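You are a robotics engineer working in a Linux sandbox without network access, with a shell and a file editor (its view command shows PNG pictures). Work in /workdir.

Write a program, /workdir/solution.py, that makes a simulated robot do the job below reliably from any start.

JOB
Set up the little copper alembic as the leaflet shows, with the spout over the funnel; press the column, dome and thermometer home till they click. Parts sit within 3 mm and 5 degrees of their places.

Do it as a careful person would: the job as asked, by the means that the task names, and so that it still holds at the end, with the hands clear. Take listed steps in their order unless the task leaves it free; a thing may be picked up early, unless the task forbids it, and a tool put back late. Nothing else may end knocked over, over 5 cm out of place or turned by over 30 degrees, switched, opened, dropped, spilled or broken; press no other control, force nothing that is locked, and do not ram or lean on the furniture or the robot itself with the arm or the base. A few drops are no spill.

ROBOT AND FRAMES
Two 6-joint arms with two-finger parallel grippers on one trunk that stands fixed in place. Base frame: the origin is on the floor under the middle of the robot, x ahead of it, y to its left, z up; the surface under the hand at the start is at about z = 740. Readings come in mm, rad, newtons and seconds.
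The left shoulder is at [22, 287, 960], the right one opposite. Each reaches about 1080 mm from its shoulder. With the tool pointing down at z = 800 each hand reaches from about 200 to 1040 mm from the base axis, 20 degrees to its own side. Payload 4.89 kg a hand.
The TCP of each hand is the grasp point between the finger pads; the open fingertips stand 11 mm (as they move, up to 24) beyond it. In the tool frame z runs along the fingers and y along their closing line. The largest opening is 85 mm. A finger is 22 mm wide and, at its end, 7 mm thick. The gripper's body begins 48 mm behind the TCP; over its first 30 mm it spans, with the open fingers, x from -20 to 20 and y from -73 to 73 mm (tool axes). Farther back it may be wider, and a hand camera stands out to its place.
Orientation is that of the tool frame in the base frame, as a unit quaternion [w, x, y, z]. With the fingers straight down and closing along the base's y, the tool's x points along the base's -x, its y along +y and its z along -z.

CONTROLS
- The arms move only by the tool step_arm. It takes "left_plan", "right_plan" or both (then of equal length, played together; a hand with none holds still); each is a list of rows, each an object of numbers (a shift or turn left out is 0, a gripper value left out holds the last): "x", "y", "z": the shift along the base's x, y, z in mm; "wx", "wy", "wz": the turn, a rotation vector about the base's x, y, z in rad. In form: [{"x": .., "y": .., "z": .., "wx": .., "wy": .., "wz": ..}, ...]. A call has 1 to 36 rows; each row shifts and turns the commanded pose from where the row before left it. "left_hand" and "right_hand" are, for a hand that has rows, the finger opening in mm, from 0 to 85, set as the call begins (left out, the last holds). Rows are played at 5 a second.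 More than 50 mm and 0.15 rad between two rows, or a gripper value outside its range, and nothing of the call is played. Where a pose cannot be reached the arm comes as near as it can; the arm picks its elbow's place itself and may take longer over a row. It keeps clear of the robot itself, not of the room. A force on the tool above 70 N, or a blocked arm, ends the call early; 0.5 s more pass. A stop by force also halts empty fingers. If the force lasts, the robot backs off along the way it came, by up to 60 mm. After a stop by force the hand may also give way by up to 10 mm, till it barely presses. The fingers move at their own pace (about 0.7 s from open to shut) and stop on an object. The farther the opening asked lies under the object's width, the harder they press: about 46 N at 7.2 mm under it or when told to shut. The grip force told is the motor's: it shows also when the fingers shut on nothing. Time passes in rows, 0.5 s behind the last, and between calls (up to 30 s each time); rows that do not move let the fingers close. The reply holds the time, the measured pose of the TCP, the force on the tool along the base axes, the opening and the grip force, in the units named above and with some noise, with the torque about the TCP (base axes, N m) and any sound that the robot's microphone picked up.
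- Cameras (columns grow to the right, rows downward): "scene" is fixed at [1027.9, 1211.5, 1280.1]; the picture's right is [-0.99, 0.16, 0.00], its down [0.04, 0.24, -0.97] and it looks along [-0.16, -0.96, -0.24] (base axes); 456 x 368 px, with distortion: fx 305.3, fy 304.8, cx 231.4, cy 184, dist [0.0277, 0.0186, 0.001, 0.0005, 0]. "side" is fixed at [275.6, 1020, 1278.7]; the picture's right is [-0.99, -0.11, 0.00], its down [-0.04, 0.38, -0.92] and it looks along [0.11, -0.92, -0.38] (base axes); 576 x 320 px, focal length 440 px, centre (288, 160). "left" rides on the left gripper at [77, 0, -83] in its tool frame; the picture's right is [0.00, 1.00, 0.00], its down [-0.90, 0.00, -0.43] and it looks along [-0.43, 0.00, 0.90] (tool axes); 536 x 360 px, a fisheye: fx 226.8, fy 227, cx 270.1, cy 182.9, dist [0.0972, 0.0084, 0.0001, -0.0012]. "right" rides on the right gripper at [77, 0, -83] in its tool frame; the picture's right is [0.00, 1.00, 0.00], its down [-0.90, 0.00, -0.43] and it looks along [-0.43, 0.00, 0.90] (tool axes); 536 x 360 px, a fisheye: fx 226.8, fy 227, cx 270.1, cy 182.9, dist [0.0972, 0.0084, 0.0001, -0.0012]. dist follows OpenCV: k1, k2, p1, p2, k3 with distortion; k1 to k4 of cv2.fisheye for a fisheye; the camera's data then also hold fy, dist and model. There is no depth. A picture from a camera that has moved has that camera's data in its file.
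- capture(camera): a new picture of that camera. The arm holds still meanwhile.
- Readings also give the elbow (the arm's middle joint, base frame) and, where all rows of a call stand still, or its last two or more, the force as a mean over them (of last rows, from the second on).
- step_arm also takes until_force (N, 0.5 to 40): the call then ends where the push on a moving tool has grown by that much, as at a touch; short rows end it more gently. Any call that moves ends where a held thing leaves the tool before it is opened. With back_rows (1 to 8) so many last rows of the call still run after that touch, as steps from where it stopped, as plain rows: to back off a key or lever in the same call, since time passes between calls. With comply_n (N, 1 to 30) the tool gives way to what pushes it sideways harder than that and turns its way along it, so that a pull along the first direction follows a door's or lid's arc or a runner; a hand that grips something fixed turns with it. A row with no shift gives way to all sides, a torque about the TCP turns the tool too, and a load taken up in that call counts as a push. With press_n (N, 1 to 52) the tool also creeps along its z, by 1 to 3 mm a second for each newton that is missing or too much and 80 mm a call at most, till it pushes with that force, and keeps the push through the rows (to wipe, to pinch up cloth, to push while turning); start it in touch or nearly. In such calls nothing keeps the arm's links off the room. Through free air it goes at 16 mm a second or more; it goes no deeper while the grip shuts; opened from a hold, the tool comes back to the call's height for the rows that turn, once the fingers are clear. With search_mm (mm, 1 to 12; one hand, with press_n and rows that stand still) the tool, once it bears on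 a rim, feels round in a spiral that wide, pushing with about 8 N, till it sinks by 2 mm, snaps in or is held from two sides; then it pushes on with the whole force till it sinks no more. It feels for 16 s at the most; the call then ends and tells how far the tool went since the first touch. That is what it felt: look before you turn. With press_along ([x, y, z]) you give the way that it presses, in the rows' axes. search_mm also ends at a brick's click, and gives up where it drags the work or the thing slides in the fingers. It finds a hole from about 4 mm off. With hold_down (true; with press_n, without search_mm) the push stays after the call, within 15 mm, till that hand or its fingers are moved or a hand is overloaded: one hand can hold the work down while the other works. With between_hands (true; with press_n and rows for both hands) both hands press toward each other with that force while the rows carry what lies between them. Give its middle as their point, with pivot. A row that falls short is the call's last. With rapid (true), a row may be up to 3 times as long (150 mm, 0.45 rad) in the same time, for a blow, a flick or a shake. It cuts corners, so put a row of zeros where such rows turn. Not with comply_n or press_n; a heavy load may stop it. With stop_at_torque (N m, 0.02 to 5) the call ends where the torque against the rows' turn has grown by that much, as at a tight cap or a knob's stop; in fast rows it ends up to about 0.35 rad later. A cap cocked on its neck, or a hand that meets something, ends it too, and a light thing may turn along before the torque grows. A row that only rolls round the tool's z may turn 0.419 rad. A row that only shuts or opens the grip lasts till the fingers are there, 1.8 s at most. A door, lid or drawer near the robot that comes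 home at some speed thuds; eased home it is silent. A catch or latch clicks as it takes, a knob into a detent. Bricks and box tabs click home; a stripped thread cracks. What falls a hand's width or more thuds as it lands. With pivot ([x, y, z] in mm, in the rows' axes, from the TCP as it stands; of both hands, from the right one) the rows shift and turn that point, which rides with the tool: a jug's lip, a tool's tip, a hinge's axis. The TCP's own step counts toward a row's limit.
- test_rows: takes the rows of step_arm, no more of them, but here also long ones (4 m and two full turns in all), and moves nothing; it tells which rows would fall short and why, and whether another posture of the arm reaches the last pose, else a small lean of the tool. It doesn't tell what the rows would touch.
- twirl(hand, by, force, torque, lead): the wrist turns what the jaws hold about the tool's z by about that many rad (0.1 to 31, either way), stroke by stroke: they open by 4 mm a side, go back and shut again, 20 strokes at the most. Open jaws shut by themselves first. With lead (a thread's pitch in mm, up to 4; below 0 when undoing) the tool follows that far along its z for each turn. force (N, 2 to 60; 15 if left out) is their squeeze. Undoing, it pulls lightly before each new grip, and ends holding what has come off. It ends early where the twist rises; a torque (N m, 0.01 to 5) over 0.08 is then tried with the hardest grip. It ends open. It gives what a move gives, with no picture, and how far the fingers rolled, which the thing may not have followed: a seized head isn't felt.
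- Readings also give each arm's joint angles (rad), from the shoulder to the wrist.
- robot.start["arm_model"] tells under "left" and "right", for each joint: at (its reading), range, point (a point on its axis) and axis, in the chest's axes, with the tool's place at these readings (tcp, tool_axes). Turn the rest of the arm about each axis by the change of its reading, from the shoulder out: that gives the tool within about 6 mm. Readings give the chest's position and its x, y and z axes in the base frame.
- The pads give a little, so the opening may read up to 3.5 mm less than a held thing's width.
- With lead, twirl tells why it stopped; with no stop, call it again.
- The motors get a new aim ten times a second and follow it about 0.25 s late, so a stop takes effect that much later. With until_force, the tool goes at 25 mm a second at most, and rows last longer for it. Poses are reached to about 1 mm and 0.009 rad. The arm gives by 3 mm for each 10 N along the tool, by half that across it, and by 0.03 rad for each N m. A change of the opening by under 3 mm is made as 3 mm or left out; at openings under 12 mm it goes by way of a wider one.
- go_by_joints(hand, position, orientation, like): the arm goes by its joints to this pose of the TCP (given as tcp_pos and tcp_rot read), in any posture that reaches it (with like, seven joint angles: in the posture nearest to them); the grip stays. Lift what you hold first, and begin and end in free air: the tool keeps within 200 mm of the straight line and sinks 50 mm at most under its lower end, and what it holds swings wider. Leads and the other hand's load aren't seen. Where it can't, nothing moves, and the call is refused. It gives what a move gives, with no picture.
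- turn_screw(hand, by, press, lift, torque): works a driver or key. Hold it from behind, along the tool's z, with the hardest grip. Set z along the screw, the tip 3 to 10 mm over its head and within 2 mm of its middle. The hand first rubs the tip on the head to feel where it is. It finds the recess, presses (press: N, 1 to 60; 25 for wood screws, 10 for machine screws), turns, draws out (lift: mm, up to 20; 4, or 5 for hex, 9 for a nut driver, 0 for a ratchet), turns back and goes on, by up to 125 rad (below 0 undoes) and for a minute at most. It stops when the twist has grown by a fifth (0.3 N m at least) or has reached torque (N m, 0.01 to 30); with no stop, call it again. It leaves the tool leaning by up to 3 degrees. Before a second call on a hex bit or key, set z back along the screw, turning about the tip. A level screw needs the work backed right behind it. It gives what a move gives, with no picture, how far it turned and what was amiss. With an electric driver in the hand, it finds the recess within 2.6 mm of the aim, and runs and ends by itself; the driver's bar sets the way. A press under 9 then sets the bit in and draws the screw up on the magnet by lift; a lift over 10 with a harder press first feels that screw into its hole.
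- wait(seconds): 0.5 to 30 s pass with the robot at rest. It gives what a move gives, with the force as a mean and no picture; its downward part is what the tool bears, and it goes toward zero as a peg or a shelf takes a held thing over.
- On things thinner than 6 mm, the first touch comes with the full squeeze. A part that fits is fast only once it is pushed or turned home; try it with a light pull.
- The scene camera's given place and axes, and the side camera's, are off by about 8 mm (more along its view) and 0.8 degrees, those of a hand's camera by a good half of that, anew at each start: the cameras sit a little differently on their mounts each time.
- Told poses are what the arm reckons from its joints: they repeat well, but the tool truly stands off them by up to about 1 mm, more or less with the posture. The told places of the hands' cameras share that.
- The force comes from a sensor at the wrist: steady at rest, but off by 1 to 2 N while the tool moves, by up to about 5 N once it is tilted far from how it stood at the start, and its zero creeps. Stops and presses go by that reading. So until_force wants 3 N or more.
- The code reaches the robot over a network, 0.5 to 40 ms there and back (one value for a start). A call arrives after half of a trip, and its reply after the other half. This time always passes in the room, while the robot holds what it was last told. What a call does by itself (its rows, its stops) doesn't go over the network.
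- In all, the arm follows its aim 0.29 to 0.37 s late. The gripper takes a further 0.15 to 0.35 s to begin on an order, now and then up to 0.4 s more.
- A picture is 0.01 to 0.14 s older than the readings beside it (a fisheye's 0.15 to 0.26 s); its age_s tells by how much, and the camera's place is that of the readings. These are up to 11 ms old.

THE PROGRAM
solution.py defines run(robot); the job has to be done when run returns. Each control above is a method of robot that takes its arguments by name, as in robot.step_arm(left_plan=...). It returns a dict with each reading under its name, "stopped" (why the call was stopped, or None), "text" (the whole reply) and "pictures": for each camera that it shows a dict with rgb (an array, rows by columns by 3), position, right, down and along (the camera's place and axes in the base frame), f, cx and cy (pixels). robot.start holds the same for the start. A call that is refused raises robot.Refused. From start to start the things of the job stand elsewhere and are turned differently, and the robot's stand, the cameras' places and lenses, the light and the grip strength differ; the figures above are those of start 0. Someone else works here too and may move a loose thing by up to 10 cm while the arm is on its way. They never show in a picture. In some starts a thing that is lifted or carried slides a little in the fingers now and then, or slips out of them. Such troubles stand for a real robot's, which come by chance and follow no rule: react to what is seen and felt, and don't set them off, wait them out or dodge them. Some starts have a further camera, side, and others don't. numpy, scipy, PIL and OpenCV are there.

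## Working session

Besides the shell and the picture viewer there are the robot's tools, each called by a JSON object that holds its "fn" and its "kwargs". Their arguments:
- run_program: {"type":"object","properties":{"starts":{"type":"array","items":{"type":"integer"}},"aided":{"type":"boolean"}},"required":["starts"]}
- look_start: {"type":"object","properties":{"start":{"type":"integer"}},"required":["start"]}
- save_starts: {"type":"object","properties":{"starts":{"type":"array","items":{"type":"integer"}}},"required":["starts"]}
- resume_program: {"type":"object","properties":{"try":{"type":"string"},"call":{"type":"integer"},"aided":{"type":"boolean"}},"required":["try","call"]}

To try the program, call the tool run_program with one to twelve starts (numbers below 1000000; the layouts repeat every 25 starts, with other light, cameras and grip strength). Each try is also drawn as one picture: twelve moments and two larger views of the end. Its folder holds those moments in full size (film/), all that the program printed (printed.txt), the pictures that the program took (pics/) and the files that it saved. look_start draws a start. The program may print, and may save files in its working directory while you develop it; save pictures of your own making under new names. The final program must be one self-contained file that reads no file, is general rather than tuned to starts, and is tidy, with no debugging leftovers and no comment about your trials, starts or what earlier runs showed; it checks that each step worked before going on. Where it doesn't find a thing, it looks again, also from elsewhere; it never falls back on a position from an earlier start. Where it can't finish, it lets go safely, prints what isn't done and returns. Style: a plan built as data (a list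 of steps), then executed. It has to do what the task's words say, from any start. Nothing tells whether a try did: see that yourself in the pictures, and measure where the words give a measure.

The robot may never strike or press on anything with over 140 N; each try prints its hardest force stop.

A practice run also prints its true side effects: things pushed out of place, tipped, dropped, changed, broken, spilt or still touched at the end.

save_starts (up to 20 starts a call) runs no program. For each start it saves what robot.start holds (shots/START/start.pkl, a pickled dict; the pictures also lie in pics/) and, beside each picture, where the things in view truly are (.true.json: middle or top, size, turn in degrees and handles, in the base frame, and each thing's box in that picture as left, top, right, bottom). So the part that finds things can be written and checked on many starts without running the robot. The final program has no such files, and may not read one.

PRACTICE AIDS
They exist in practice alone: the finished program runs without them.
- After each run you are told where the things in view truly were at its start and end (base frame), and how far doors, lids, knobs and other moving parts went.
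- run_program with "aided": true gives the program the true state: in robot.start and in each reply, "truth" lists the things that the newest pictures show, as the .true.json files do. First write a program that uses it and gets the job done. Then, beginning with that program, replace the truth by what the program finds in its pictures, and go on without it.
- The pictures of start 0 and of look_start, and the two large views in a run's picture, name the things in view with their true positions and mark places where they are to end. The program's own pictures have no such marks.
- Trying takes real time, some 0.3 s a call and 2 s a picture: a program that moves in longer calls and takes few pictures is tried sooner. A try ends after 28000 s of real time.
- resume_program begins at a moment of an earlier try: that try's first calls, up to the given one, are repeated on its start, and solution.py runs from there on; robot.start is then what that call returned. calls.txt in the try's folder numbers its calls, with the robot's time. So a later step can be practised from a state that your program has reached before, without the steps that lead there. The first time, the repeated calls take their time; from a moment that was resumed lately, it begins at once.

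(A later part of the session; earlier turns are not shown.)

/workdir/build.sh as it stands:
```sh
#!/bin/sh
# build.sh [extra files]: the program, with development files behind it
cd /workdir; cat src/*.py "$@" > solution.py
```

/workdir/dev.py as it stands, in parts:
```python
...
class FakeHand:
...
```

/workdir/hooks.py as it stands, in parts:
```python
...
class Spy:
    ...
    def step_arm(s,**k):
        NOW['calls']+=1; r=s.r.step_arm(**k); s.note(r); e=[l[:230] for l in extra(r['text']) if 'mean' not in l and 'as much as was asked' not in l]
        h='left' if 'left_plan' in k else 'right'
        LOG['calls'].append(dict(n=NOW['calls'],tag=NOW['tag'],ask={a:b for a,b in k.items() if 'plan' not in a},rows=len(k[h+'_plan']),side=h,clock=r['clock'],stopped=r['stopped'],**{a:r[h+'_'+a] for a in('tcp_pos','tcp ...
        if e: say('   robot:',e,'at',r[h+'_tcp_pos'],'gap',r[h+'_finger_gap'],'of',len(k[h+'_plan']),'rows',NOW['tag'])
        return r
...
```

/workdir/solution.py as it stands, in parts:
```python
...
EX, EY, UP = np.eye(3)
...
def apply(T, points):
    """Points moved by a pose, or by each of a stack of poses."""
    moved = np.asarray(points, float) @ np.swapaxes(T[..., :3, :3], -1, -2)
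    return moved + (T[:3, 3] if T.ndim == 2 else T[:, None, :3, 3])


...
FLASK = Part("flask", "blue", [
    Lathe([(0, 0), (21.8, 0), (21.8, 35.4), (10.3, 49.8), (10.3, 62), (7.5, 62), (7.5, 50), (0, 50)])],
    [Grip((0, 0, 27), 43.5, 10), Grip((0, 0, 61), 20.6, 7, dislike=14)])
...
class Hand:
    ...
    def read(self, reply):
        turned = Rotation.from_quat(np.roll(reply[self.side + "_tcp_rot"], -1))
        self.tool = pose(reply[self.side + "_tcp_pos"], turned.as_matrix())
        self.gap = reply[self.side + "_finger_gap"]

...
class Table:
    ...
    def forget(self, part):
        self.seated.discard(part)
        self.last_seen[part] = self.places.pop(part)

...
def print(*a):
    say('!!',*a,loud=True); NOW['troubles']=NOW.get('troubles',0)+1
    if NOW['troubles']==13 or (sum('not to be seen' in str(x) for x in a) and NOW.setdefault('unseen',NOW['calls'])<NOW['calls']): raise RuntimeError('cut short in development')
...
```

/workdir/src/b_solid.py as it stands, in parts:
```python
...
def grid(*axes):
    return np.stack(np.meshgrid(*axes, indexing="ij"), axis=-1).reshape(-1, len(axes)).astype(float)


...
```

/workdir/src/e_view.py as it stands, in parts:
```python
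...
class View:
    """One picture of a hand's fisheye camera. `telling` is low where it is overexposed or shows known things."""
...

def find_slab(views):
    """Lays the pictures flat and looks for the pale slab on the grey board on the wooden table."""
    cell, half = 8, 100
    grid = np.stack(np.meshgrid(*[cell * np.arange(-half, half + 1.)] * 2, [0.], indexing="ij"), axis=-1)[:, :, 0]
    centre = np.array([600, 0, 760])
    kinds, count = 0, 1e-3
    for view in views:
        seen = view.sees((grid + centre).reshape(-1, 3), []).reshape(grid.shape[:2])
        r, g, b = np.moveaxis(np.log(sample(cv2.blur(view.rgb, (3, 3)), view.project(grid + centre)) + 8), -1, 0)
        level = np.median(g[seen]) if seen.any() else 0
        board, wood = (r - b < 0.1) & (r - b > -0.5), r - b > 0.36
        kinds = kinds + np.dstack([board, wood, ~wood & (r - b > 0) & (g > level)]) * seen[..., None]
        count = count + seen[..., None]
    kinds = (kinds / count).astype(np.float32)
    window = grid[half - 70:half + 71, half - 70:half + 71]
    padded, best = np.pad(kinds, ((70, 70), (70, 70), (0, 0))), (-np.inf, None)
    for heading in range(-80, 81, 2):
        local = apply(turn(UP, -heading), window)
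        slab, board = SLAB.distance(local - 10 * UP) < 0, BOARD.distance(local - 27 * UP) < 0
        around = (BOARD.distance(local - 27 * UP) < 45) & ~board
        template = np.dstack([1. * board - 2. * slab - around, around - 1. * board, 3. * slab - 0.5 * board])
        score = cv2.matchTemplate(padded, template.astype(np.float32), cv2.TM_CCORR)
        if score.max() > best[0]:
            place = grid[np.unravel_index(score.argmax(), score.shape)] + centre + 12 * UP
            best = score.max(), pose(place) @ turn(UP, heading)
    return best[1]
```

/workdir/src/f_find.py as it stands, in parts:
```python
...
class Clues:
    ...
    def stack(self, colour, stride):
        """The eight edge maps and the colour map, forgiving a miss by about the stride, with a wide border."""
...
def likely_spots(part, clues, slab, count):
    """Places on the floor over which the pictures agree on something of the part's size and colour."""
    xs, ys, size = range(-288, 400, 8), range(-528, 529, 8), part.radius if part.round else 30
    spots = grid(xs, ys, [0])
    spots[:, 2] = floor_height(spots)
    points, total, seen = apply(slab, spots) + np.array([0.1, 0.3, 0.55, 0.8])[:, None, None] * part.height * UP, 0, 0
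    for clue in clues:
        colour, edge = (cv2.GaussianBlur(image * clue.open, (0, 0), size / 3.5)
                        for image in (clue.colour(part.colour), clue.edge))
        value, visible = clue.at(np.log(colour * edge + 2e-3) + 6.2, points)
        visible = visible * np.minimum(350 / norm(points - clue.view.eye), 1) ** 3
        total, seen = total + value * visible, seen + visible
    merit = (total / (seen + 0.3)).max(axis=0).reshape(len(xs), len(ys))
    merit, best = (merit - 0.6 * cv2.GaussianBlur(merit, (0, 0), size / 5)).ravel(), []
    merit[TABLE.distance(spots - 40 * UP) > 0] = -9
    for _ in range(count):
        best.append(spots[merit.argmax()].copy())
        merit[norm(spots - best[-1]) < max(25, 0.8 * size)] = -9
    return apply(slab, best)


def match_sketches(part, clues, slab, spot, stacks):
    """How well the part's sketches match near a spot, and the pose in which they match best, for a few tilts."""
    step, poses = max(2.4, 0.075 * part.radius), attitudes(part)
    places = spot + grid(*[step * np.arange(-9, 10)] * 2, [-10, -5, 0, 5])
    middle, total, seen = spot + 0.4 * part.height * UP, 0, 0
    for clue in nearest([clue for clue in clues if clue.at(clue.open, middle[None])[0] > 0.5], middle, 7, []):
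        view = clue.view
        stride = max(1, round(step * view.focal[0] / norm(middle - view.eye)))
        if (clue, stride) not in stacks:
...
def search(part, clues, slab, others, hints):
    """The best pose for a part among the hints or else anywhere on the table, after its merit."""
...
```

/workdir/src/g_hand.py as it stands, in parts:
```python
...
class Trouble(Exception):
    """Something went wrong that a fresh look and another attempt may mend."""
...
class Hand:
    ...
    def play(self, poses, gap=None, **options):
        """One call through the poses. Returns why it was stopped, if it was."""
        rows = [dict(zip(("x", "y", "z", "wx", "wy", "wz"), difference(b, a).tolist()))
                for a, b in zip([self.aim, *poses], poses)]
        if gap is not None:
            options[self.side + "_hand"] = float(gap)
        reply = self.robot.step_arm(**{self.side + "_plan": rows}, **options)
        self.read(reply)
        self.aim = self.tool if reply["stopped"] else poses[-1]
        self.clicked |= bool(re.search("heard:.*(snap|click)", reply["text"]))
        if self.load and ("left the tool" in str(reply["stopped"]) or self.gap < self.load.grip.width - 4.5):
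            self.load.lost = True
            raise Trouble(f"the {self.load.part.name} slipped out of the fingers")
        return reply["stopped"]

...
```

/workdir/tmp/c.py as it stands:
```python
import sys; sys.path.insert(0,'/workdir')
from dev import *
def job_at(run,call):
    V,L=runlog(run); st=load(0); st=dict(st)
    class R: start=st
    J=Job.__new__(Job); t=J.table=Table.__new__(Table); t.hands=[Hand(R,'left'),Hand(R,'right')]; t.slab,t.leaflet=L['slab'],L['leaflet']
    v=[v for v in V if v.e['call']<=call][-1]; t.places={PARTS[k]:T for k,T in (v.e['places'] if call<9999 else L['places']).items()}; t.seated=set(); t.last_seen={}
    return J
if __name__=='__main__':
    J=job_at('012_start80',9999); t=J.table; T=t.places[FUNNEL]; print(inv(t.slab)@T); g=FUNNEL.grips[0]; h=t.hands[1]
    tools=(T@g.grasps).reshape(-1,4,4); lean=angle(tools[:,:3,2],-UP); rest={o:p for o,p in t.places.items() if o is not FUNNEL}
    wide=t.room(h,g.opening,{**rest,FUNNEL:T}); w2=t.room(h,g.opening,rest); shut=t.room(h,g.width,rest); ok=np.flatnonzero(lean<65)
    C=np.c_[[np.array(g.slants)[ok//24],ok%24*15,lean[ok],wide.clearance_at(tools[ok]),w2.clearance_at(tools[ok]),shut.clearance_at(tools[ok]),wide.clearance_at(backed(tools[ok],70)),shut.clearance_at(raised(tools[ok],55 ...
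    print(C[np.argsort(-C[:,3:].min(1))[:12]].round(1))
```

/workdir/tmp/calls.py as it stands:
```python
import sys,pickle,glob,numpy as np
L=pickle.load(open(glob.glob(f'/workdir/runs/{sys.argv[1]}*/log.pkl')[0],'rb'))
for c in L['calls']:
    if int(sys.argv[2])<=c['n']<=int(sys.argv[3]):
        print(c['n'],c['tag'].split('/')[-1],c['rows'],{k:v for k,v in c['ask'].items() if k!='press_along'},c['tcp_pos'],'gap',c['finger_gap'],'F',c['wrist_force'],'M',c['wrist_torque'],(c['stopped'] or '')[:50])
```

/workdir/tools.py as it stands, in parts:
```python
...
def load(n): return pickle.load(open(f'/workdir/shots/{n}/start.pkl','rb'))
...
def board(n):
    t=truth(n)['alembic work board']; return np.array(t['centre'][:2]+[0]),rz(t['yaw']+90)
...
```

{"fn": "run_program", "kwargs": {"starts": [300,315,318,321,324,302], "aided": true}}

```text
start 300: the program ran to its end; ended at 1999 s after 626 calls; force stops 0; side effects: none; picture: runs/021_start300/film.png
truly, at the start (base frame, mm): spirit burner middle [664.0, 76.0, 761.0], turned 149.0 degrees; iron trivet middle [391.0, 320.0, 781.0], turned 126.0 degrees; still pot middle [612.0, 206.0, 795.0], turned -87.0 degrees; herb sieve middle [352.0, 41.0, 769.0], turned 8.0 degrees; cooler stand middle [580.0, -275.0, 803.0], turned -90.0 degrees; coil cooler middle [522.0, -378.0, 792.0], turned -112.0 degrees; little flask middle [411.0, -444.0, 781.0], turned -123.0 degrees; little funnel middle [436.0, -274.0, 768.0], turned 117.0 degrees; swan neck middle [355.0, -128.0, 819.0], turned -90.0 degrees; still column middle [485.0, 165.0, 776.0], turned -90.0 degrees; onion dome middle [365.0, 157.0, 793.0], turned -90.0 degrees; still thermometer middle [334.0, -273.0, 764.0], turned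 -46.0 degrees; stone slab middle [525.0, -50.0, 764.0], turned -90.0 degrees; alembic work board middle [470.0, -50.0, 790.0], turned -90.0 degrees; little blue t-shirt middle [786.0, 333.0, 775.0], its own corners (two of the hem, then the upper outer ends) [[711.0, 334.0, 742.0], [777.0, 340.0, 741.0], [839.0, 241.0, 741.0], [728.0, 415.0, 741.0]], the middle of its top edge [876.0, 310.0, 742.0], 21% lying open; alembic leaflet middle [819.0, -212.0, 873.0], turned -96.0 degrees
truly, at the end (base frame, mm): spirit burner middle [541.0, 20.0, 793.0], turned -33.0 degrees; iron trivet middle [541.0, 20.0, 803.0], turned 126.0 degrees; still pot middle [541.0, 19.0, 872.0], turned -87.0 degrees; herb sieve middle [541.0, 20.0, 914.0], turned 39.0 degrees; cooler stand middle [556.0, -134.0, 825.0], turned -93.0 degrees; coil cooler middle [535.0, -135.0, 914.0], turned -90.0 degrees; little flask middle [486.0, -135.0, 803.0], turned -78.0 degrees; little funnel middle [485.0, -136.0, 838.0], turned 134.0 degrees; swan neck middle [508.0, -24.0, 780.0], turned -73.0 degrees; still column middle [541.0, 19.0, 931.0], turned -90.0 degrees; onion dome middle [541.0, 19.0, 988.0], turned -105.0 degrees; still thermometer middle [334.0, -273.0, 764.0], turned -46.0 degrees
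[0 0s cpu2] drop ['swan neck', 'stand', 'burner', 'flask']
[55 203s cpu94] dropping at [102.  106.3  33.9] tilt 0.8 hd 0.0
[56 205s cpu94] !! While setting the burner: test drop of burner
[176 555s cpu131] !! While setting the sieve: the sieve has been moved
[303 923s cpu169] dropping at [ -34.9 -202.8   51.2] tilt 0.3 hd 30.5
[304 925s cpu169] !! While setting the flask: test drop of flask
[367 1108s cpu194] dropping at [  52.  -190.9   37.9] tilt 0.3 hd 0.1
[368 1109s cpu194] !! While setting the stand: test drop of stand
[507 1501s cpu237] dropping at [-10.   48.5 265.6] tilt 0.3 hd -85.5
[508 1503s cpu237] !! While setting the swan neck: test drop of swan neck
[542 1637s cpu265] !! While setting the swan neck: the cooler sits 0.7 mm and 11 degrees off its place
[574 1728s cpu361] !! While setting the swan neck: no hand can take the swan neck
[587 1792s cpu443] !! While setting the swan neck: no hand can take the swan neck
[599 1847s cpu511] !! While setting the swan neck: no hand can take the swan neck
[611 1903s cpu598] !! While setting the swan neck: no hand can take the swan neck
[623 1959s cpu677] !! While setting the swan neck: no hand can take the swan neck
[623 1959s cpu677] !! Giving up: no hand can take the swan neck
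[626 1999s cpu677] !! Not done: swan neck, thermometer
[626 1999s cpu677] cut short in development
[626 1999s cpu677] end

start 315: the program ran to its end; ended at 2603 s after 812 calls; force stops 0; side effects: none; picture: runs/021_start315/film.png
truly, at the start (base frame, mm): spirit burner middle [595.0, 255.0, 771.0], turned -90.0 degrees; iron trivet middle [391.0, 480.0, 777.0], turned 78.0 degrees; still pot middle [563.0, 411.0, 795.0], turned -130.0 degrees; herb sieve middle [382.0, 131.0, 769.0], turned 76.0 degrees; cooler stand middle [555.0, -232.0, 803.0], turned 79.0 degrees; coil cooler middle [587.0, -381.0, 787.0], turned -91.0 degrees; little flask middle [418.0, -199.0, 781.0], turned -89.0 degrees; little funnel middle [461.0, -321.0, 768.0], turned 18.0 degrees; swan neck middle [355.0, -28.0, 819.0], turned -90.0 degrees; still column middle [485.0, 265.0, 776.0], turned -90.0 degrees; onion dome middle [365.0, 257.0, 793.0], turned -90.0 degrees; still thermometer middle [307.0, -281.0, 764.0], turned -104.0 degrees; alembic leaflet middle [803.0, -197.0, 873.0], turned -100.0 degrees; little blue t-shirt middle [786.0, 433.0, 775.0], its own corners (two of the hem, then the upper outer ends) [[711.0, 434.0, 742.0], [777.0, 440.0, 741.0], [839.0, 341.0, 741.0], [728.0, 515.0, 741.0]], the middle of its top edge [876.0, 410.0, 742.0], 21% lying open; stone slab middle [525.0, 50.0, 764.0], turned -90.0 degrees; alembic work board middle [470.0, 50.0, 790.0], turned -90.0 degrees
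truly, at the end (base frame, mm): spirit burner middle [541.0, 120.0, 793.0], turned -90.0 degrees; iron trivet middle [541.0, 120.0, 803.0], turned 77.0 degrees; still pot middle [540.0, 120.0, 872.0], turned -145.0 degrees; herb sieve middle [540.0, 120.0, 914.0], turned 60.0 degrees; cooler stand middle [555.0, -35.0, 825.0], turned 60.0 degrees; coil cooler middle [535.0, -36.0, 914.0], turned -89.0 degrees; little flask middle [485.0, -35.0, 803.0], turned -71.0 degrees; little funnel middle [485.0, -34.0, 838.0], turned -5.0 degrees; swan neck middle [548.0, 43.0, 1010.0], turned -84.0 degrees; still column middle [540.0, 120.0, 931.0], turned -102.0 degrees; onion dome middle [540.0, 120.0, 988.0], turned -104.0 degrees; still thermometer middle [540.0, 120.0, 1079.0], turned 48.0 degrees
[0 0s cpu2] drop ['swan neck', 'stand', 'funnel', 'cooler']
[54 203s cpu108] !! While setting the burner: the burner slipped out of the fingers
[286 866s cpu173] !! While setting the flask: the flask slipped out of the fingers
[326 990s cpu188] !! While setting the flask: the flask slipped out of the fingers
[393 1192s cpu214] dropping at [  41.5 -222.2   38. ] tilt 2.4 hd -19.0
[394 1194s cpu214] !! While setting the stand: test drop of stand
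[468 1406s cpu241] dropping at [ -46.3 -326.3   42.8] tilt 1.6 hd 13.7
[469 1408s cpu241] !! While setting the funnel: test drop of funnel
[565 1707s cpu278] dropping at [ 102.6 -374.7   63.3] tilt 8.7 hd 178.2
[566 1709s cpu278] !! While setting the cooler: test drop of cooler
[655 1976s cpu312] dropping at [-161.4    0.7  117.7] tilt 0.9 hd -90.2
[656 1978s cpu312] !! While setting the swan neck: test drop of swan neck
[812 2602s cpu592] !! The alembic is set up.
[812 2602s cpu592] end

start 318: the program ran to its end; ended at 2026 s after 640 calls; force stops 0; side effects: none; picture: runs/021_start318/film.png
truly, at the start (base frame, mm): spirit burner middle [515.0, 205.0, 771.0], turned -120.0 degrees; iron trivet middle [280.0, 400.0, 778.0], turned 51.0 degrees; still pot middle [506.0, 419.0, 792.0], turned 165.0 degrees; herb sieve middle [254.0, 108.0, 769.0], turned 89.0 degrees; cooler stand middle [529.0, -298.0, 803.0], turned -91.0 degrees; coil cooler middle [483.0, -414.0, 792.0], turned -41.0 degrees; little flask middle [425.0, -220.0, 781.0], turned -90.0 degrees; little funnel middle [365.0, -246.0, 768.0], turned 165.0 degrees; swan neck middle [305.0, -78.0, 819.0], turned -90.0 degrees; still column middle [435.0, 215.0, 776.0], turned -90.0 degrees; onion dome middle [315.0, 207.0, 793.0], turned -90.0 degrees; still thermometer middle [272.0, -240.0, 764.0], turned 101.0 degrees; alembic leaflet middle [746.0, -233.0, 873.0], turned -81.0 degrees; stone slab middle [475.0, 0.0, 764.0], turned -90.0 degrees; little blue t-shirt middle [736.0, 383.0, 775.0], its own corners (two of the hem, then the upper outer ends) [[661.0, 384.0, 742.0], [727.0, 390.0, 741.0], [789.0, 291.0, 741.0], [678.0, 465.0, 741.0]], the middle of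 its top edge [826.0, 360.0, 742.0], 21% lying open; alembic work board middle [420.0, 0.0, 790.0], turned -90.0 degrees
truly, at the end (base frame, mm): spirit burner middle [491.0, 70.0, 793.0], turned -104.0 degrees; iron trivet middle [489.0, 70.0, 803.0], turned 174.0 degrees; still pot middle [490.0, 71.0, 872.0], turned 89.0 degrees; herb sieve middle [490.0, 70.0, 914.0], turned 108.0 degrees; cooler stand middle [504.0, -85.0, 825.0], turned -136.0 degrees; coil cooler middle [485.0, -85.0, 914.0], turned -90.0 degrees; little flask middle [435.0, -85.0, 803.0], turned -74.0 degrees; little funnel middle [435.0, -85.0, 838.0], turned 180.0 degrees; swan neck middle [497.0, -6.0, 1010.0], turned -84.0 degrees; still column middle [490.0, 71.0, 931.0], turned -72.0 degrees; onion dome middle [490.0, 71.0, 988.0], turned -110.0 degrees; still thermometer middle [489.0, 71.0, 1079.0], turned -4.0 degrees
[0 0s cpu2] drop ['swan neck', 'column', 'trivet', 'dome']
[88 303s cpu98] dropping at [-192.9  394.3   31.1] tilt 10.7 hd 118.7
[89 305s cpu98] !! While setting the trivet: test drop of trivet
[222 696s cpu142] dropping at [-26.1 197.   91.8] tilt 0.4 hd 2.0
[223 698s cpu142] !! While setting the column: test drop of column
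[304 958s cpu174] dropping at [-141.9  198.    55. ] tilt 0.1 hd -1.3
[305 960s cpu174] !! While setting the dome: test drop of dome
[498 1502s cpu241] dropping at [-160.7   -0.6  116.9] tilt 0.2 hd -90.1
[499 1504s cpu241] !! While setting the swan neck: test drop of swan neck
[640 2026s cpu402] !! The alembic is set up.
[640 2026s cpu402] end

start 321: the program ran to its end; ended at 2157 s after 697 calls; force stops 0; side effects: none; picture: runs/021_start321/film.png
truly, at the start (base frame, mm): spirit burner middle [787.0, 213.0, 761.0], turned 160.0 degrees; iron trivet middle [475.0, 417.0, 781.0], turned -113.0 degrees; still pot middle [713.0, 392.0, 795.0], turned -100.0 degrees; herb sieve middle [420.0, 146.0, 769.0], turned 2.0 degrees; cooler stand middle [692.0, -201.0, 803.0], turned 119.0 degrees; coil cooler middle [674.0, -345.0, 792.0], turned -35.0 degrees; little flask middle [413.0, -294.0, 781.0], turned -103.0 degrees; little funnel middle [568.0, -217.0, 768.0], turned -98.0 degrees; swan neck middle [455.0, -28.0, 819.0], turned -90.0 degrees; still column middle [585.0, 265.0, 776.0], turned -90.0 degrees; onion dome middle [465.0, 257.0, 793.0], turned -90.0 degrees; still thermometer middle [449.0, -150.0, 764.0], turned 132.0 degrees; alembic leaflet middle [870.0, -89.0, 873.0], turned -92.0 degrees; stone slab middle [625.0, 50.0, 764.0], turned -90.0 degrees; alembic work board middle [570.0, 50.0, 790.0], turned -90.0 degrees; little blue t-shirt middle [886.0, 433.0, 775.0], its own corners (two of the hem, then the upper outer ends) [[811.0, 434.0, 742.0], [877.0, 440.0, 741.0], [939.0, 341.0, 741.0], [828.0, 515.0, 741.0]], the middle of its top edge [976.0, 410.0, 742.0], 21% lying open
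truly, at the end (base frame, mm): spirit burner middle [640.0, 119.0, 793.0], turned 162.0 degrees; iron trivet middle [640.0, 121.0, 803.0], turned -96.0 degrees; still pot middle [640.0, 121.0, 872.0], turned -100.0 degrees; cooler stand middle [655.0, -34.0, 825.0], turned 123.0 degrees; coil cooler middle [634.0, -35.0, 914.0], turned -90.0 degrees; little flask middle [585.0, -35.0, 803.0], turned -72.0 degrees; little funnel middle [586.0, -35.0, 838.0], turned 175.0 degrees; swan neck middle [648.0, 43.0, 1010.0], turned -84.0 degrees; still column middle [640.0, 121.0, 931.0], turned -75.0 degrees; onion dome middle [640.0, 121.0, 988.0], turned -106.0 degrees; still thermometer middle [640.0, 120.0, 1079.0], turned -138.0 degrees
[0 0s cpu2] drop ['swan neck', 'stand', 'cooler', 'funnel']
[211 650s cpu135] !! While setting the dome: the dome is not where it was
[309 940s cpu169] dropping at [  60.  -198.    40.1] tilt 0.5 hd 0.0
[310 942s cpu169] !! While setting the stand: test drop of stand
[380 1133s cpu193] dropping at [ -57.8 -267.1   33.2] tilt 0.6 hd -0.3
[381 1135s cpu193] !! While setting the funnel: test drop of funnel
[462 1362s cpu221] dropping at [  50.5 -259.5   79.2] tilt 1.6 hd -147.6
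[463 1364s cpu221] !! While setting the cooler: test drop of cooler
[549 1622s cpu259] dropping at [-84.7  11.9 202.4] tilt 0.3 hd -87.9
[550 1624s cpu259] !! While setting the swan neck: test drop of swan neck
[697 2157s cpu418] !! The alembic is set up.
[697 2157s cpu418] end

start 324: the program ran to its end; ended at 2175 s after 730 calls; force stops 0; side effects: none; picture: runs/021_start324/film.png
truly, at the start (base frame, mm): spirit burner middle [658.0, 113.0, 766.0], turned -110.0 degrees; iron trivet middle [414.0, 407.0, 781.0], turned -52.0 degrees; still pot middle [571.0, 465.0, 793.0], turned -6.0 degrees; herb sieve middle [292.0, 116.0, 767.0], turned -90.0 degrees; cooler stand middle [521.0, -385.0, 793.0], turned -101.0 degrees; coil cooler middle [535.0, -235.0, 792.0], turned 71.0 degrees; little flask middle [394.0, -373.0, 776.0], turned 14.0 degrees; little funnel middle [346.0, -302.0, 768.0], turned 101.0 degrees; swan neck middle [355.0, -28.0, 819.0], turned -90.0 degrees; still column middle [485.0, 265.0, 776.0], turned -90.0 degrees; onion dome middle [323.0, 254.0, 793.0], turned -37.0 degrees; still thermometer middle [421.0, -232.0, 764.0], turned -171.0 degrees; alembic leaflet middle [832.0, -128.0, 873.0], turned -100.0 degrees; stone slab middle [525.0, 50.0, 764.0], turned -90.0 degrees; alembic work board middle [470.0, 50.0, 790.0], turned -90.0 degrees; little blue t-shirt middle [786.0, 433.0, 775.0], its own corners (two of the hem, then the upper outer ends) [[711.0, 435.0, 742.0], [777.0, 440.0, 741.0], [839.0, 342.0, 741.0], [728.0, 516.0, 741.0]], the middle of its top edge [875.0, 410.0, 742.0], 21% lying open
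truly, at the end (base frame, mm): spirit burner middle [540.0, 120.0, 793.0], turned 78.0 degrees; iron trivet middle [541.0, 120.0, 803.0], turned -54.0 degrees; still pot middle [541.0, 120.0, 872.0], turned -80.0 degrees; herb sieve middle [541.0, 120.0, 914.0], turned 58.0 degrees; cooler stand middle [556.0, -35.0, 825.0], turned 64.0 degrees; coil cooler middle [535.0, -35.0, 914.0], turned -90.0 degrees; little flask middle [485.0, -35.0, 803.0], turned 176.0 degrees; little funnel middle [485.0, -35.0, 838.0], turned 121.0 degrees; swan neck middle [548.0, 43.0, 1010.0], turned -83.0 degrees; still column middle [541.0, 120.0, 931.0], turned -105.0 degrees; onion dome middle [541.0, 120.0, 988.0], turned -46.0 degrees; still thermometer middle [542.0, 120.0, 1079.0], turned -42.0 degrees
[0 0s cpu2] drop ['swan neck', 'dome', 'thermometer', 'burner']
[57 210s cpu92] dropping at [100.1  62.5  37.1] tilt 11.9 hd 4.0
[58 212s cpu92] !! While setting the burner: test drop of burner
[150 499s cpu137] !! While setting the trivet: the trivet has been moved
[300 910s cpu188] dropping at [-183.   197.5   52.8] tilt 0.2 hd -0.8
[301 912s cpu188] !! While setting the dome: test drop of dome
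[337 1013s cpu201] !! While setting the dome: the dome slipped out of the fingers
[536 1590s cpu266] dropping at [-164.8    0.3  112.3] tilt 0.2 hd -90.2
[537 1592s cpu266] !! While setting the swan neck: test drop of swan neck
[625 1888s cpu368] !! While setting the thermometer: the thermometer has been moved
[652 1955s cpu374] dropping at [ -41.4 -211.5   92.8] tilt 2.5 hd 121.3
[653 1957s cpu374] !! While setting the thermometer: test drop of thermometer
[730 2174s cpu389] !! The alembic is set up.
[730 2174s cpu389] end

start 302: the program ran to its end; ended at 1939 s after 654 calls; force stops 0; side effects: none; picture: runs/021_start302/film.png
truly, at the start (base frame, mm): spirit burner middle [577.0, 202.0, 771.0], turned -11.0 degrees; iron trivet middle [331.0, 429.0, 777.0], turned 126.0 degrees; still pot middle [515.0, 388.0, 795.0], turned -60.0 degrees; herb sieve middle [312.0, 85.0, 769.0], turned -124.0 degrees; cooler stand middle [526.0, -271.0, 803.0], turned -123.0 degrees; coil cooler middle [556.0, -380.0, 792.0], turned 88.0 degrees; little flask middle [412.0, -255.0, 781.0], turned -105.0 degrees; little funnel middle [388.0, -380.0, 768.0], turned -138.0 degrees; swan neck middle [305.0, -78.0, 819.0], turned -90.0 degrees; still column middle [444.0, 244.0, 776.0], turned -103.0 degrees; onion dome middle [315.0, 207.0, 793.0], turned -90.0 degrees; still thermometer middle [284.0, -362.0, 764.0], turned 26.0 degrees; alembic leaflet middle [767.0, -191.0, 873.0], turned -77.0 degrees; stone slab middle [475.0, 0.0, 764.0], turned -90.0 degrees; alembic work board middle [420.0, 0.0, 790.0], turned -90.0 degrees; little blue t-shirt middle [736.0, 383.0, 775.0], its own corners (two of the hem, then the upper outer ends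) [[661.0, 384.0, 742.0], [727.0, 390.0, 741.0], [789.0, 291.0, 741.0], [678.0, 465.0, 741.0]], the middle of its top edge [826.0, 360.0, 742.0], 21% lying open
truly, at the end (base frame, mm): spirit burner middle [491.0, 70.0, 793.0], turned -36.0 degrees; iron trivet middle [490.0, 71.0, 803.0], turned 135.0 degrees; still pot middle [490.0, 70.0, 872.0], turned -74.0 degrees; herb sieve middle [490.0, 70.0, 914.0], turned -170.0 degrees; cooler stand middle [505.0, -85.0, 825.0], turned -47.0 degrees; coil cooler middle [485.0, -85.0, 914.0], turned -90.0 degrees; little flask middle [435.0, -84.0, 803.0], turned -90.0 degrees; little funnel middle [435.0, -84.0, 838.0], turned -13.0 degrees; swan neck middle [498.0, -7.0, 1010.0], turned -84.0 degrees; still column middle [490.0, 70.0, 931.0], turned -132.0 degrees; onion dome middle [490.0, 70.0, 988.0], turned -111.0 degrees; still thermometer middle [491.0, 70.0, 1079.0], turned -92.0 degrees
[0 0s cpu3] drop ['swan neck', 'dome', 'burner', 'funnel']
[53 192s cpu95] dropping at [ 93.9 184.9  36.2] tilt 0.6 hd 2.1
[54 194s cpu95] !! While setting the burner: test drop of burner
[107 343s cpu112] !! While setting the trivet: the left arm was stopped: stopped in row 11 (left hand): the force on the tool changed by as much as was asked; the commanded pose now lies on the row's line, as far along as the tool got
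[113 361s cpu113] !! While setting the trivet: the trivet is not where it was
[278 842s cpu176] dropping at [-137.9  196.1   60.1] tilt 0.4 hd -1.7
[279 844s cpu176] !! While setting the dome: test drop of dome
[407 1205s cpu217] dropping at [ -85.2 -377.9   33.8] tilt 0.6 hd -0.5
[408 1207s cpu217] !! While setting the funnel: test drop of funnel
[531 1576s cpu253] dropping at [-168.8    0.5  110.2] tilt 0.5 hd -90.3
[532 1578s cpu253] !! While setting the swan neck: test drop of swan neck
[654 1939s cpu281] !! The alembic is set up.
[654 1939s cpu282] end
```

```bash
cd /workdir; f(){ awk -F'[[ ]' -v a=$2 -v b=$3 '$2>=a && $2<=b' runs/$1/log.txt | grep -v "measure cooler\|measure dome\|forget" | sed -E 's/ cpu[0-9]+//' | cut -c1-150; }; f 021_start315 278 366 | grep -v "gone\|measure"; python tmp/calls.py 021_start315 283 286 | cut -c1-150; python tmp/calls.py 021_start315 322 326 | cut -c1-150; echo;  f 021_start302 100 128; python tmp/calls.py 021_start302 106 107 | cut -c1-150
```

```text
[278 848s]  carry flask right grip 0 1.2 lean 1.0 0.0
[285 862s]   load 1 [ 0.   0.1 -0.5  0.  -0.7  0. ] gap 43.7
[286 866s] !! While setting the flask: the flask slipped out of the fingers
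[287 866s]    TRUTH moved little flask [420.0, -200.0, 813.0] [419.0, -197.0, 781.0] 0
[303 914s]  search flask [-105.9 -247.6  -21.9] tilt 0.3 hd -0.2 68 [68, 68, 68, 68] ([419.0, -197.0, 781.0], 0)
[311 948s]  carry flask right grip 0 1.2 lean 0.0 0.0
[317 970s]  carry flask right grip 0 1.2 lean 1.0 0.0
[324 985s]   load 1 [-0.   0.1 -0.3  0.1 -1.2  0. ] gap 43.2
[326 990s] !! While setting the flask: the flask slipped out of the fingers
[343 1044s]  search flask [ -99.8 -247.2  -21.6] tilt 0.4 hd -0.2 69 [69, 69, 69, 69] ([425.0, -197.0, 781.0], 0)
[351 1076s]  carry flask right grip 0 1.2 lean 0.0 0.0
[357 1098s]  carry flask right grip 0 1.2 lean 1.0 0.0
[364 1113s]   load 1 [ 0.1  0.1 -0.4  0.  -1.1  0. ] gap 43.2
[366 1120s]  fetched flask for [-40. -85.   0.] tilt 0.0 hd 0.0
284 fetch:flask 6 {'right_hand': 29.5} [418.2, -199.1, 788.6] gap 43.7 F [0.5, -1.7, 0.3] M [0.28, 0.08, 0.02] 
286 fetch:flask 12 {} [418.5, -199.1, 843.5] gap 36.4 F [0.3, -1.5, -1.2] M [0.23, 0.03, -0.01] 
323 fetch:flask 6 {'right_hand': 29.5} [418.8, -197.6, 789.0] gap 43.2 F [0.4, -0.8, 0.4] M [0.15, 0.08, 0.0] 
325 fetch:flask 12 {} [419.2, -197.5, 843.5] gap 43.2 F [0.3, -1.2, -0.7] M [0.2, 0.04, -0.01] 
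326 fetch:flask 12 {} [440.6, -164.0, 850.9] gap 29.1 F [0.1, -0.7, 0.0] M [0.14, 0.02, -0.02] stopped in row 4 (right hand): the held thing left

[103 333s]  measure trivet [-144.1  424.5  -25.4] tilt 8.5 hd 59.9 [65, 70] like 68 ([331.0, 429.0, 777.0], 8)
[103 333s]  carry trivet left grip 0 4.0 lean 8.0 0.0
[105 337s]   gone? trivet False [  70.3 1066.8]
[105 337s]  measure trivet [-144.   424.5  -25.5] tilt 8.5 hd 59.6 [64, 70, 70] like 69 ([331.0, 429.0, 777.0], 8)
[107 343s] !! While setting the trivet: the left arm was stopped: stopped in row 11 (left hand): the force on the tool changed by as much as was asked
[109 348s]  carry trivet left grip 0 4.0 lean 9.0 0.0
[113 361s] !! While setting the trivet: the trivet is not where it was
[127 400s]  search trivet [-112.9  432.7  -26.3] tilt 7.3 hd 0.0 68 [68, 68, 68, 65] ([362.0, 437.0, 776.0], 8)
[127 400s]  carry trivet left grip 0 3.6 lean 7.0 0.0
106 fetch:trivet 6 {} [352.5, 478.8, 856.0] gap 30.7 F [0.9, 0.7, 0.5] M [-0.12, 0.15, -0.01] 
107 fetch:trivet 16 {'until_force': 7} [352.9, 475.0, 826.4] gap 30.7 F [0.7, 0.7, 1.4] M [-0.08, 0.12, -0.01] stopped in row 11 (left hand): the forc
```

```bash
cd /workdir; ./build.sh; python - <<'E'
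import ast,re,collections
s=open('solution.py').read(); t=ast.parse(s)
words=collections.Counter(re.findall(r'[A-Za-z_]\w*',s))
names=set()
for n in ast.walk(t):
    if isinstance(n,(ast.FunctionDef,ast.ClassDef)): names.add(n.name)
    elif isinstance(n,ast.alias): names.add(n.asname or n.name)
    elif isinstance(n,ast.Name) and isinstance(n.ctx,ast.Store): names.add(n.id)
    elif isinstance(n,ast.Attribute) and isinstance(n.ctx,ast.Store): names.add(n.attr)
    elif isinstance(n,ast.arg): names.add(n.arg)
print('used once:',[n for n in names if words[n]<2])
for f in ast.walk(t):
    if isinstance(f,ast.FunctionDef):
        st={n.id for n in ast.walk(f) if isinstance(n,ast.Name) and isinstance(n.ctx,ast.Store)}|{a.arg for a in f.args.args}
        ld={n.id for n in ast.walk(f) if isinstance(n,ast.Name) and isinstance(n.ctx,ast.Load)}
        if st-ld-{'_','self'}: print(f.name,st-ld-{'_','self'})
print(len(s.splitlines()),'lines; max',max(map(len,s.splitlines())))
E
grep -n "open(\|truth\|print(\|#" solution.py | cut -c1-140; grep -n -B3 -A1 "^# ----" solution.py | sed -n 1,24p | cut -c1-60; grep -n "grid = \|def grid" solution.py
```

```text
used once: ['__post_init__']
match_sketches {'slab'}
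outline {'eye'}
1744 lines; max 120
14:# ---------------------------------------------------------------- poses
78:# ---------------------------------------------------------------- shapes
205:# ---------------------------------------------------------------- the kit and the plan
408:# The workplace, in the frame of the slab's top: x away from the robot, y to its left.
428:# ---------------------------------------------------------------- the arms and their room
564:# ---------------------------------------------------------------- measuring in pictures
771:# ---------------------------------------------------------------- searching in pictures
773:# Mean and spread of log(red / green), log(green / blue) and log(green), each against the board's.
1023:# ---------------------------------------------------------------- driving a hand
1025:GIVE = 0.42  # mm by which a press leaves the commanded pose ahead of the tool, for each newton
1185:# ---------------------------------------------------------------- getting about and knowing where things are
1432:# ---------------------------------------------------------------- doing the job
1452:    # ---- choosing how to hold a part
1502:    # ---- handling a part
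1622:    # ---- the steps
1701:                    print(f"While getting clear: {trouble}")
1729:                print(f"While setting the {step.part.name}: {trouble}")
1743:            print(f"Giving up: {trouble}")
1744:    print("Not done: " + ", ".join(step.part.name for step in job.to_do) if job.to_do else "The alembic is set up.")
11-from scipy.spatial import cKDTree
12-from scipy.spatial.transform import Rotation
13-
14:# -------------------------------------------------------
15-
--
75-    """The step by which origin has to be nudged to becom
76-    return np.r_[T[:3, 3] - origin[:3, 3], Rotation.from_
77-
78:# -------------------------------------------------------
79-
--
202-    return result
203-
204-
205:# ------------------------------------------------------
206-
--
425-              Block((-150, -120, 1400), (50, 120, 1600))
426-
427-
428:# ------------------------------------------------------
429-
--
178:def grid(*axes):
746:    grid = np.stack(np.meshgrid(*[cell * np.arange(-half, half + 1.)] * 2, [0.], indexing="ij"), axis=-1)[:, :, 0]
```

```bash
cd /workdir; python - <<'E'
import re
def sub(f,a,b,n=1):
    s=open(f).read(); assert s.count(a)==n,(f,a,s.count(a)); open(f,'w').write(s.replace(a,b))
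sub('src/f_find.py','match_sketches(part, clues, slab, spot, stacks)','match_sketches(part, clues, spot, stacks)',2)
sub('src/f_find.py','''    points, total, seen = apply(slab, spots) + np.array([0.1, 0.3, 0.55, 0.8])[:, None, None] * part.height * UP, 0, 0
''','''    points = apply(slab, spots) + np.array([0.1, 0.3, 0.55, 0.8])[:, None, None] * part.height * UP
    total = seen = np.zeros(points.shape[:2])
''')
s=open('src/e_view.py').read(); a,b=s.split('def find_slab'); b=re.sub(r'\bgrid\b','plane',b).replace('np.stack(np.meshgrid(*[cell * np.arange(-half, half + 1.)] * 2, [0.], indexing="ij"), axis=-1)[:, :, 0]','grid(*[cell * np.arange(-half, half + 1)] * 2, [0]).reshape(2 * half + 1, -1, 3)'); open('src/e_view.py','w').write(a+'def find_slab'+b)
s=open('src/b_solid.py').read(); open('src/b_solid.py','w').write('\n'+s)
sub('src/g_hand.py','''        reply = self.robot.step_arm(**{self.side + "_plan": rows}, **options)
''','''        try:
            reply = self.robot.step_arm(**{self.side + "_plan": rows}, **options)
        except self.robot.Refused as refusal:
            raise Trouble(f"a move of the {self.side} arm was refused: {refusal}") from refusal
''')
E
sed -n '/^def find_slab/,$p' src/e_view.py | head -12; awk 'length>120' src/*.py
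cat > tmp/d7.py <<'E'
import sys; sys.path.insert(0,'/workdir/tmp')
from c import *
J=job_at('021_start302',200); t=J.table; t.forget(FLASK); t.search([]); print([p.name for p in t.missing])
for n in (0,12,9):
    st=load(n); H=[FakeHand(h,st) for h in('left','right')]; print(find_slab([View(st['pictures'][h.side],h) for h in H])[:3,3],board(n)[0])
E
python tmp/d7.py; ./build.sh hooks.py && timeout 500 python tmp/dry.py 012_start75 2>&1 | tail -3; ./build.sh; python -c "import runpy;print(runpy.run_path('/workdir/solution.py')['run'])"; cp solution.py tmp/sol_final_candidate.py; md5sum solution.py
```

```text
def find_slab(views):
    """Lays the pictures flat and looks for the pale slab on the grey board on the wooden table."""
    cell, half = 8, 100
    plane = grid(*[cell * np.arange(-half, half + 1)] * 2, [0]).reshape(2 * half + 1, -1, 3)
    centre = np.array([600, 0, 760])
    kinds, count = 0, 1e-3
    for view in views:
        seen = view.sees((plane + centre).reshape(-1, 3), []).reshape(plane.shape[:2])
        r, g, b = np.moveaxis(np.log(sample(cv2.blur(view.rgb, (3, 3)), view.project(plane + centre)) + 8), -1, 0)
        level = np.median(g[seen]) if seen.any() else 0
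        board, wood = (r - b < 0.1) & (r - b > -0.5), r - b > 0.36
        kinds = kinds + np.dstack([board, wood, ~wood & (r - b > 0) & (g > level)]) * seen[..., None]
['flask']
[528. -48. 772.] [470. -50.   0.]
[768. -24. 772.] [721. -57.   0.]
[728.  48. 772.] [670.  50.   0.]
[449 886s cpu62] !! The alembic is set up.
[449 886s cpu62] end
<function run at 0x7f3b08dc0720>
6ed93a23028e360fb2066f5b4b06fd3a  solution.py
```

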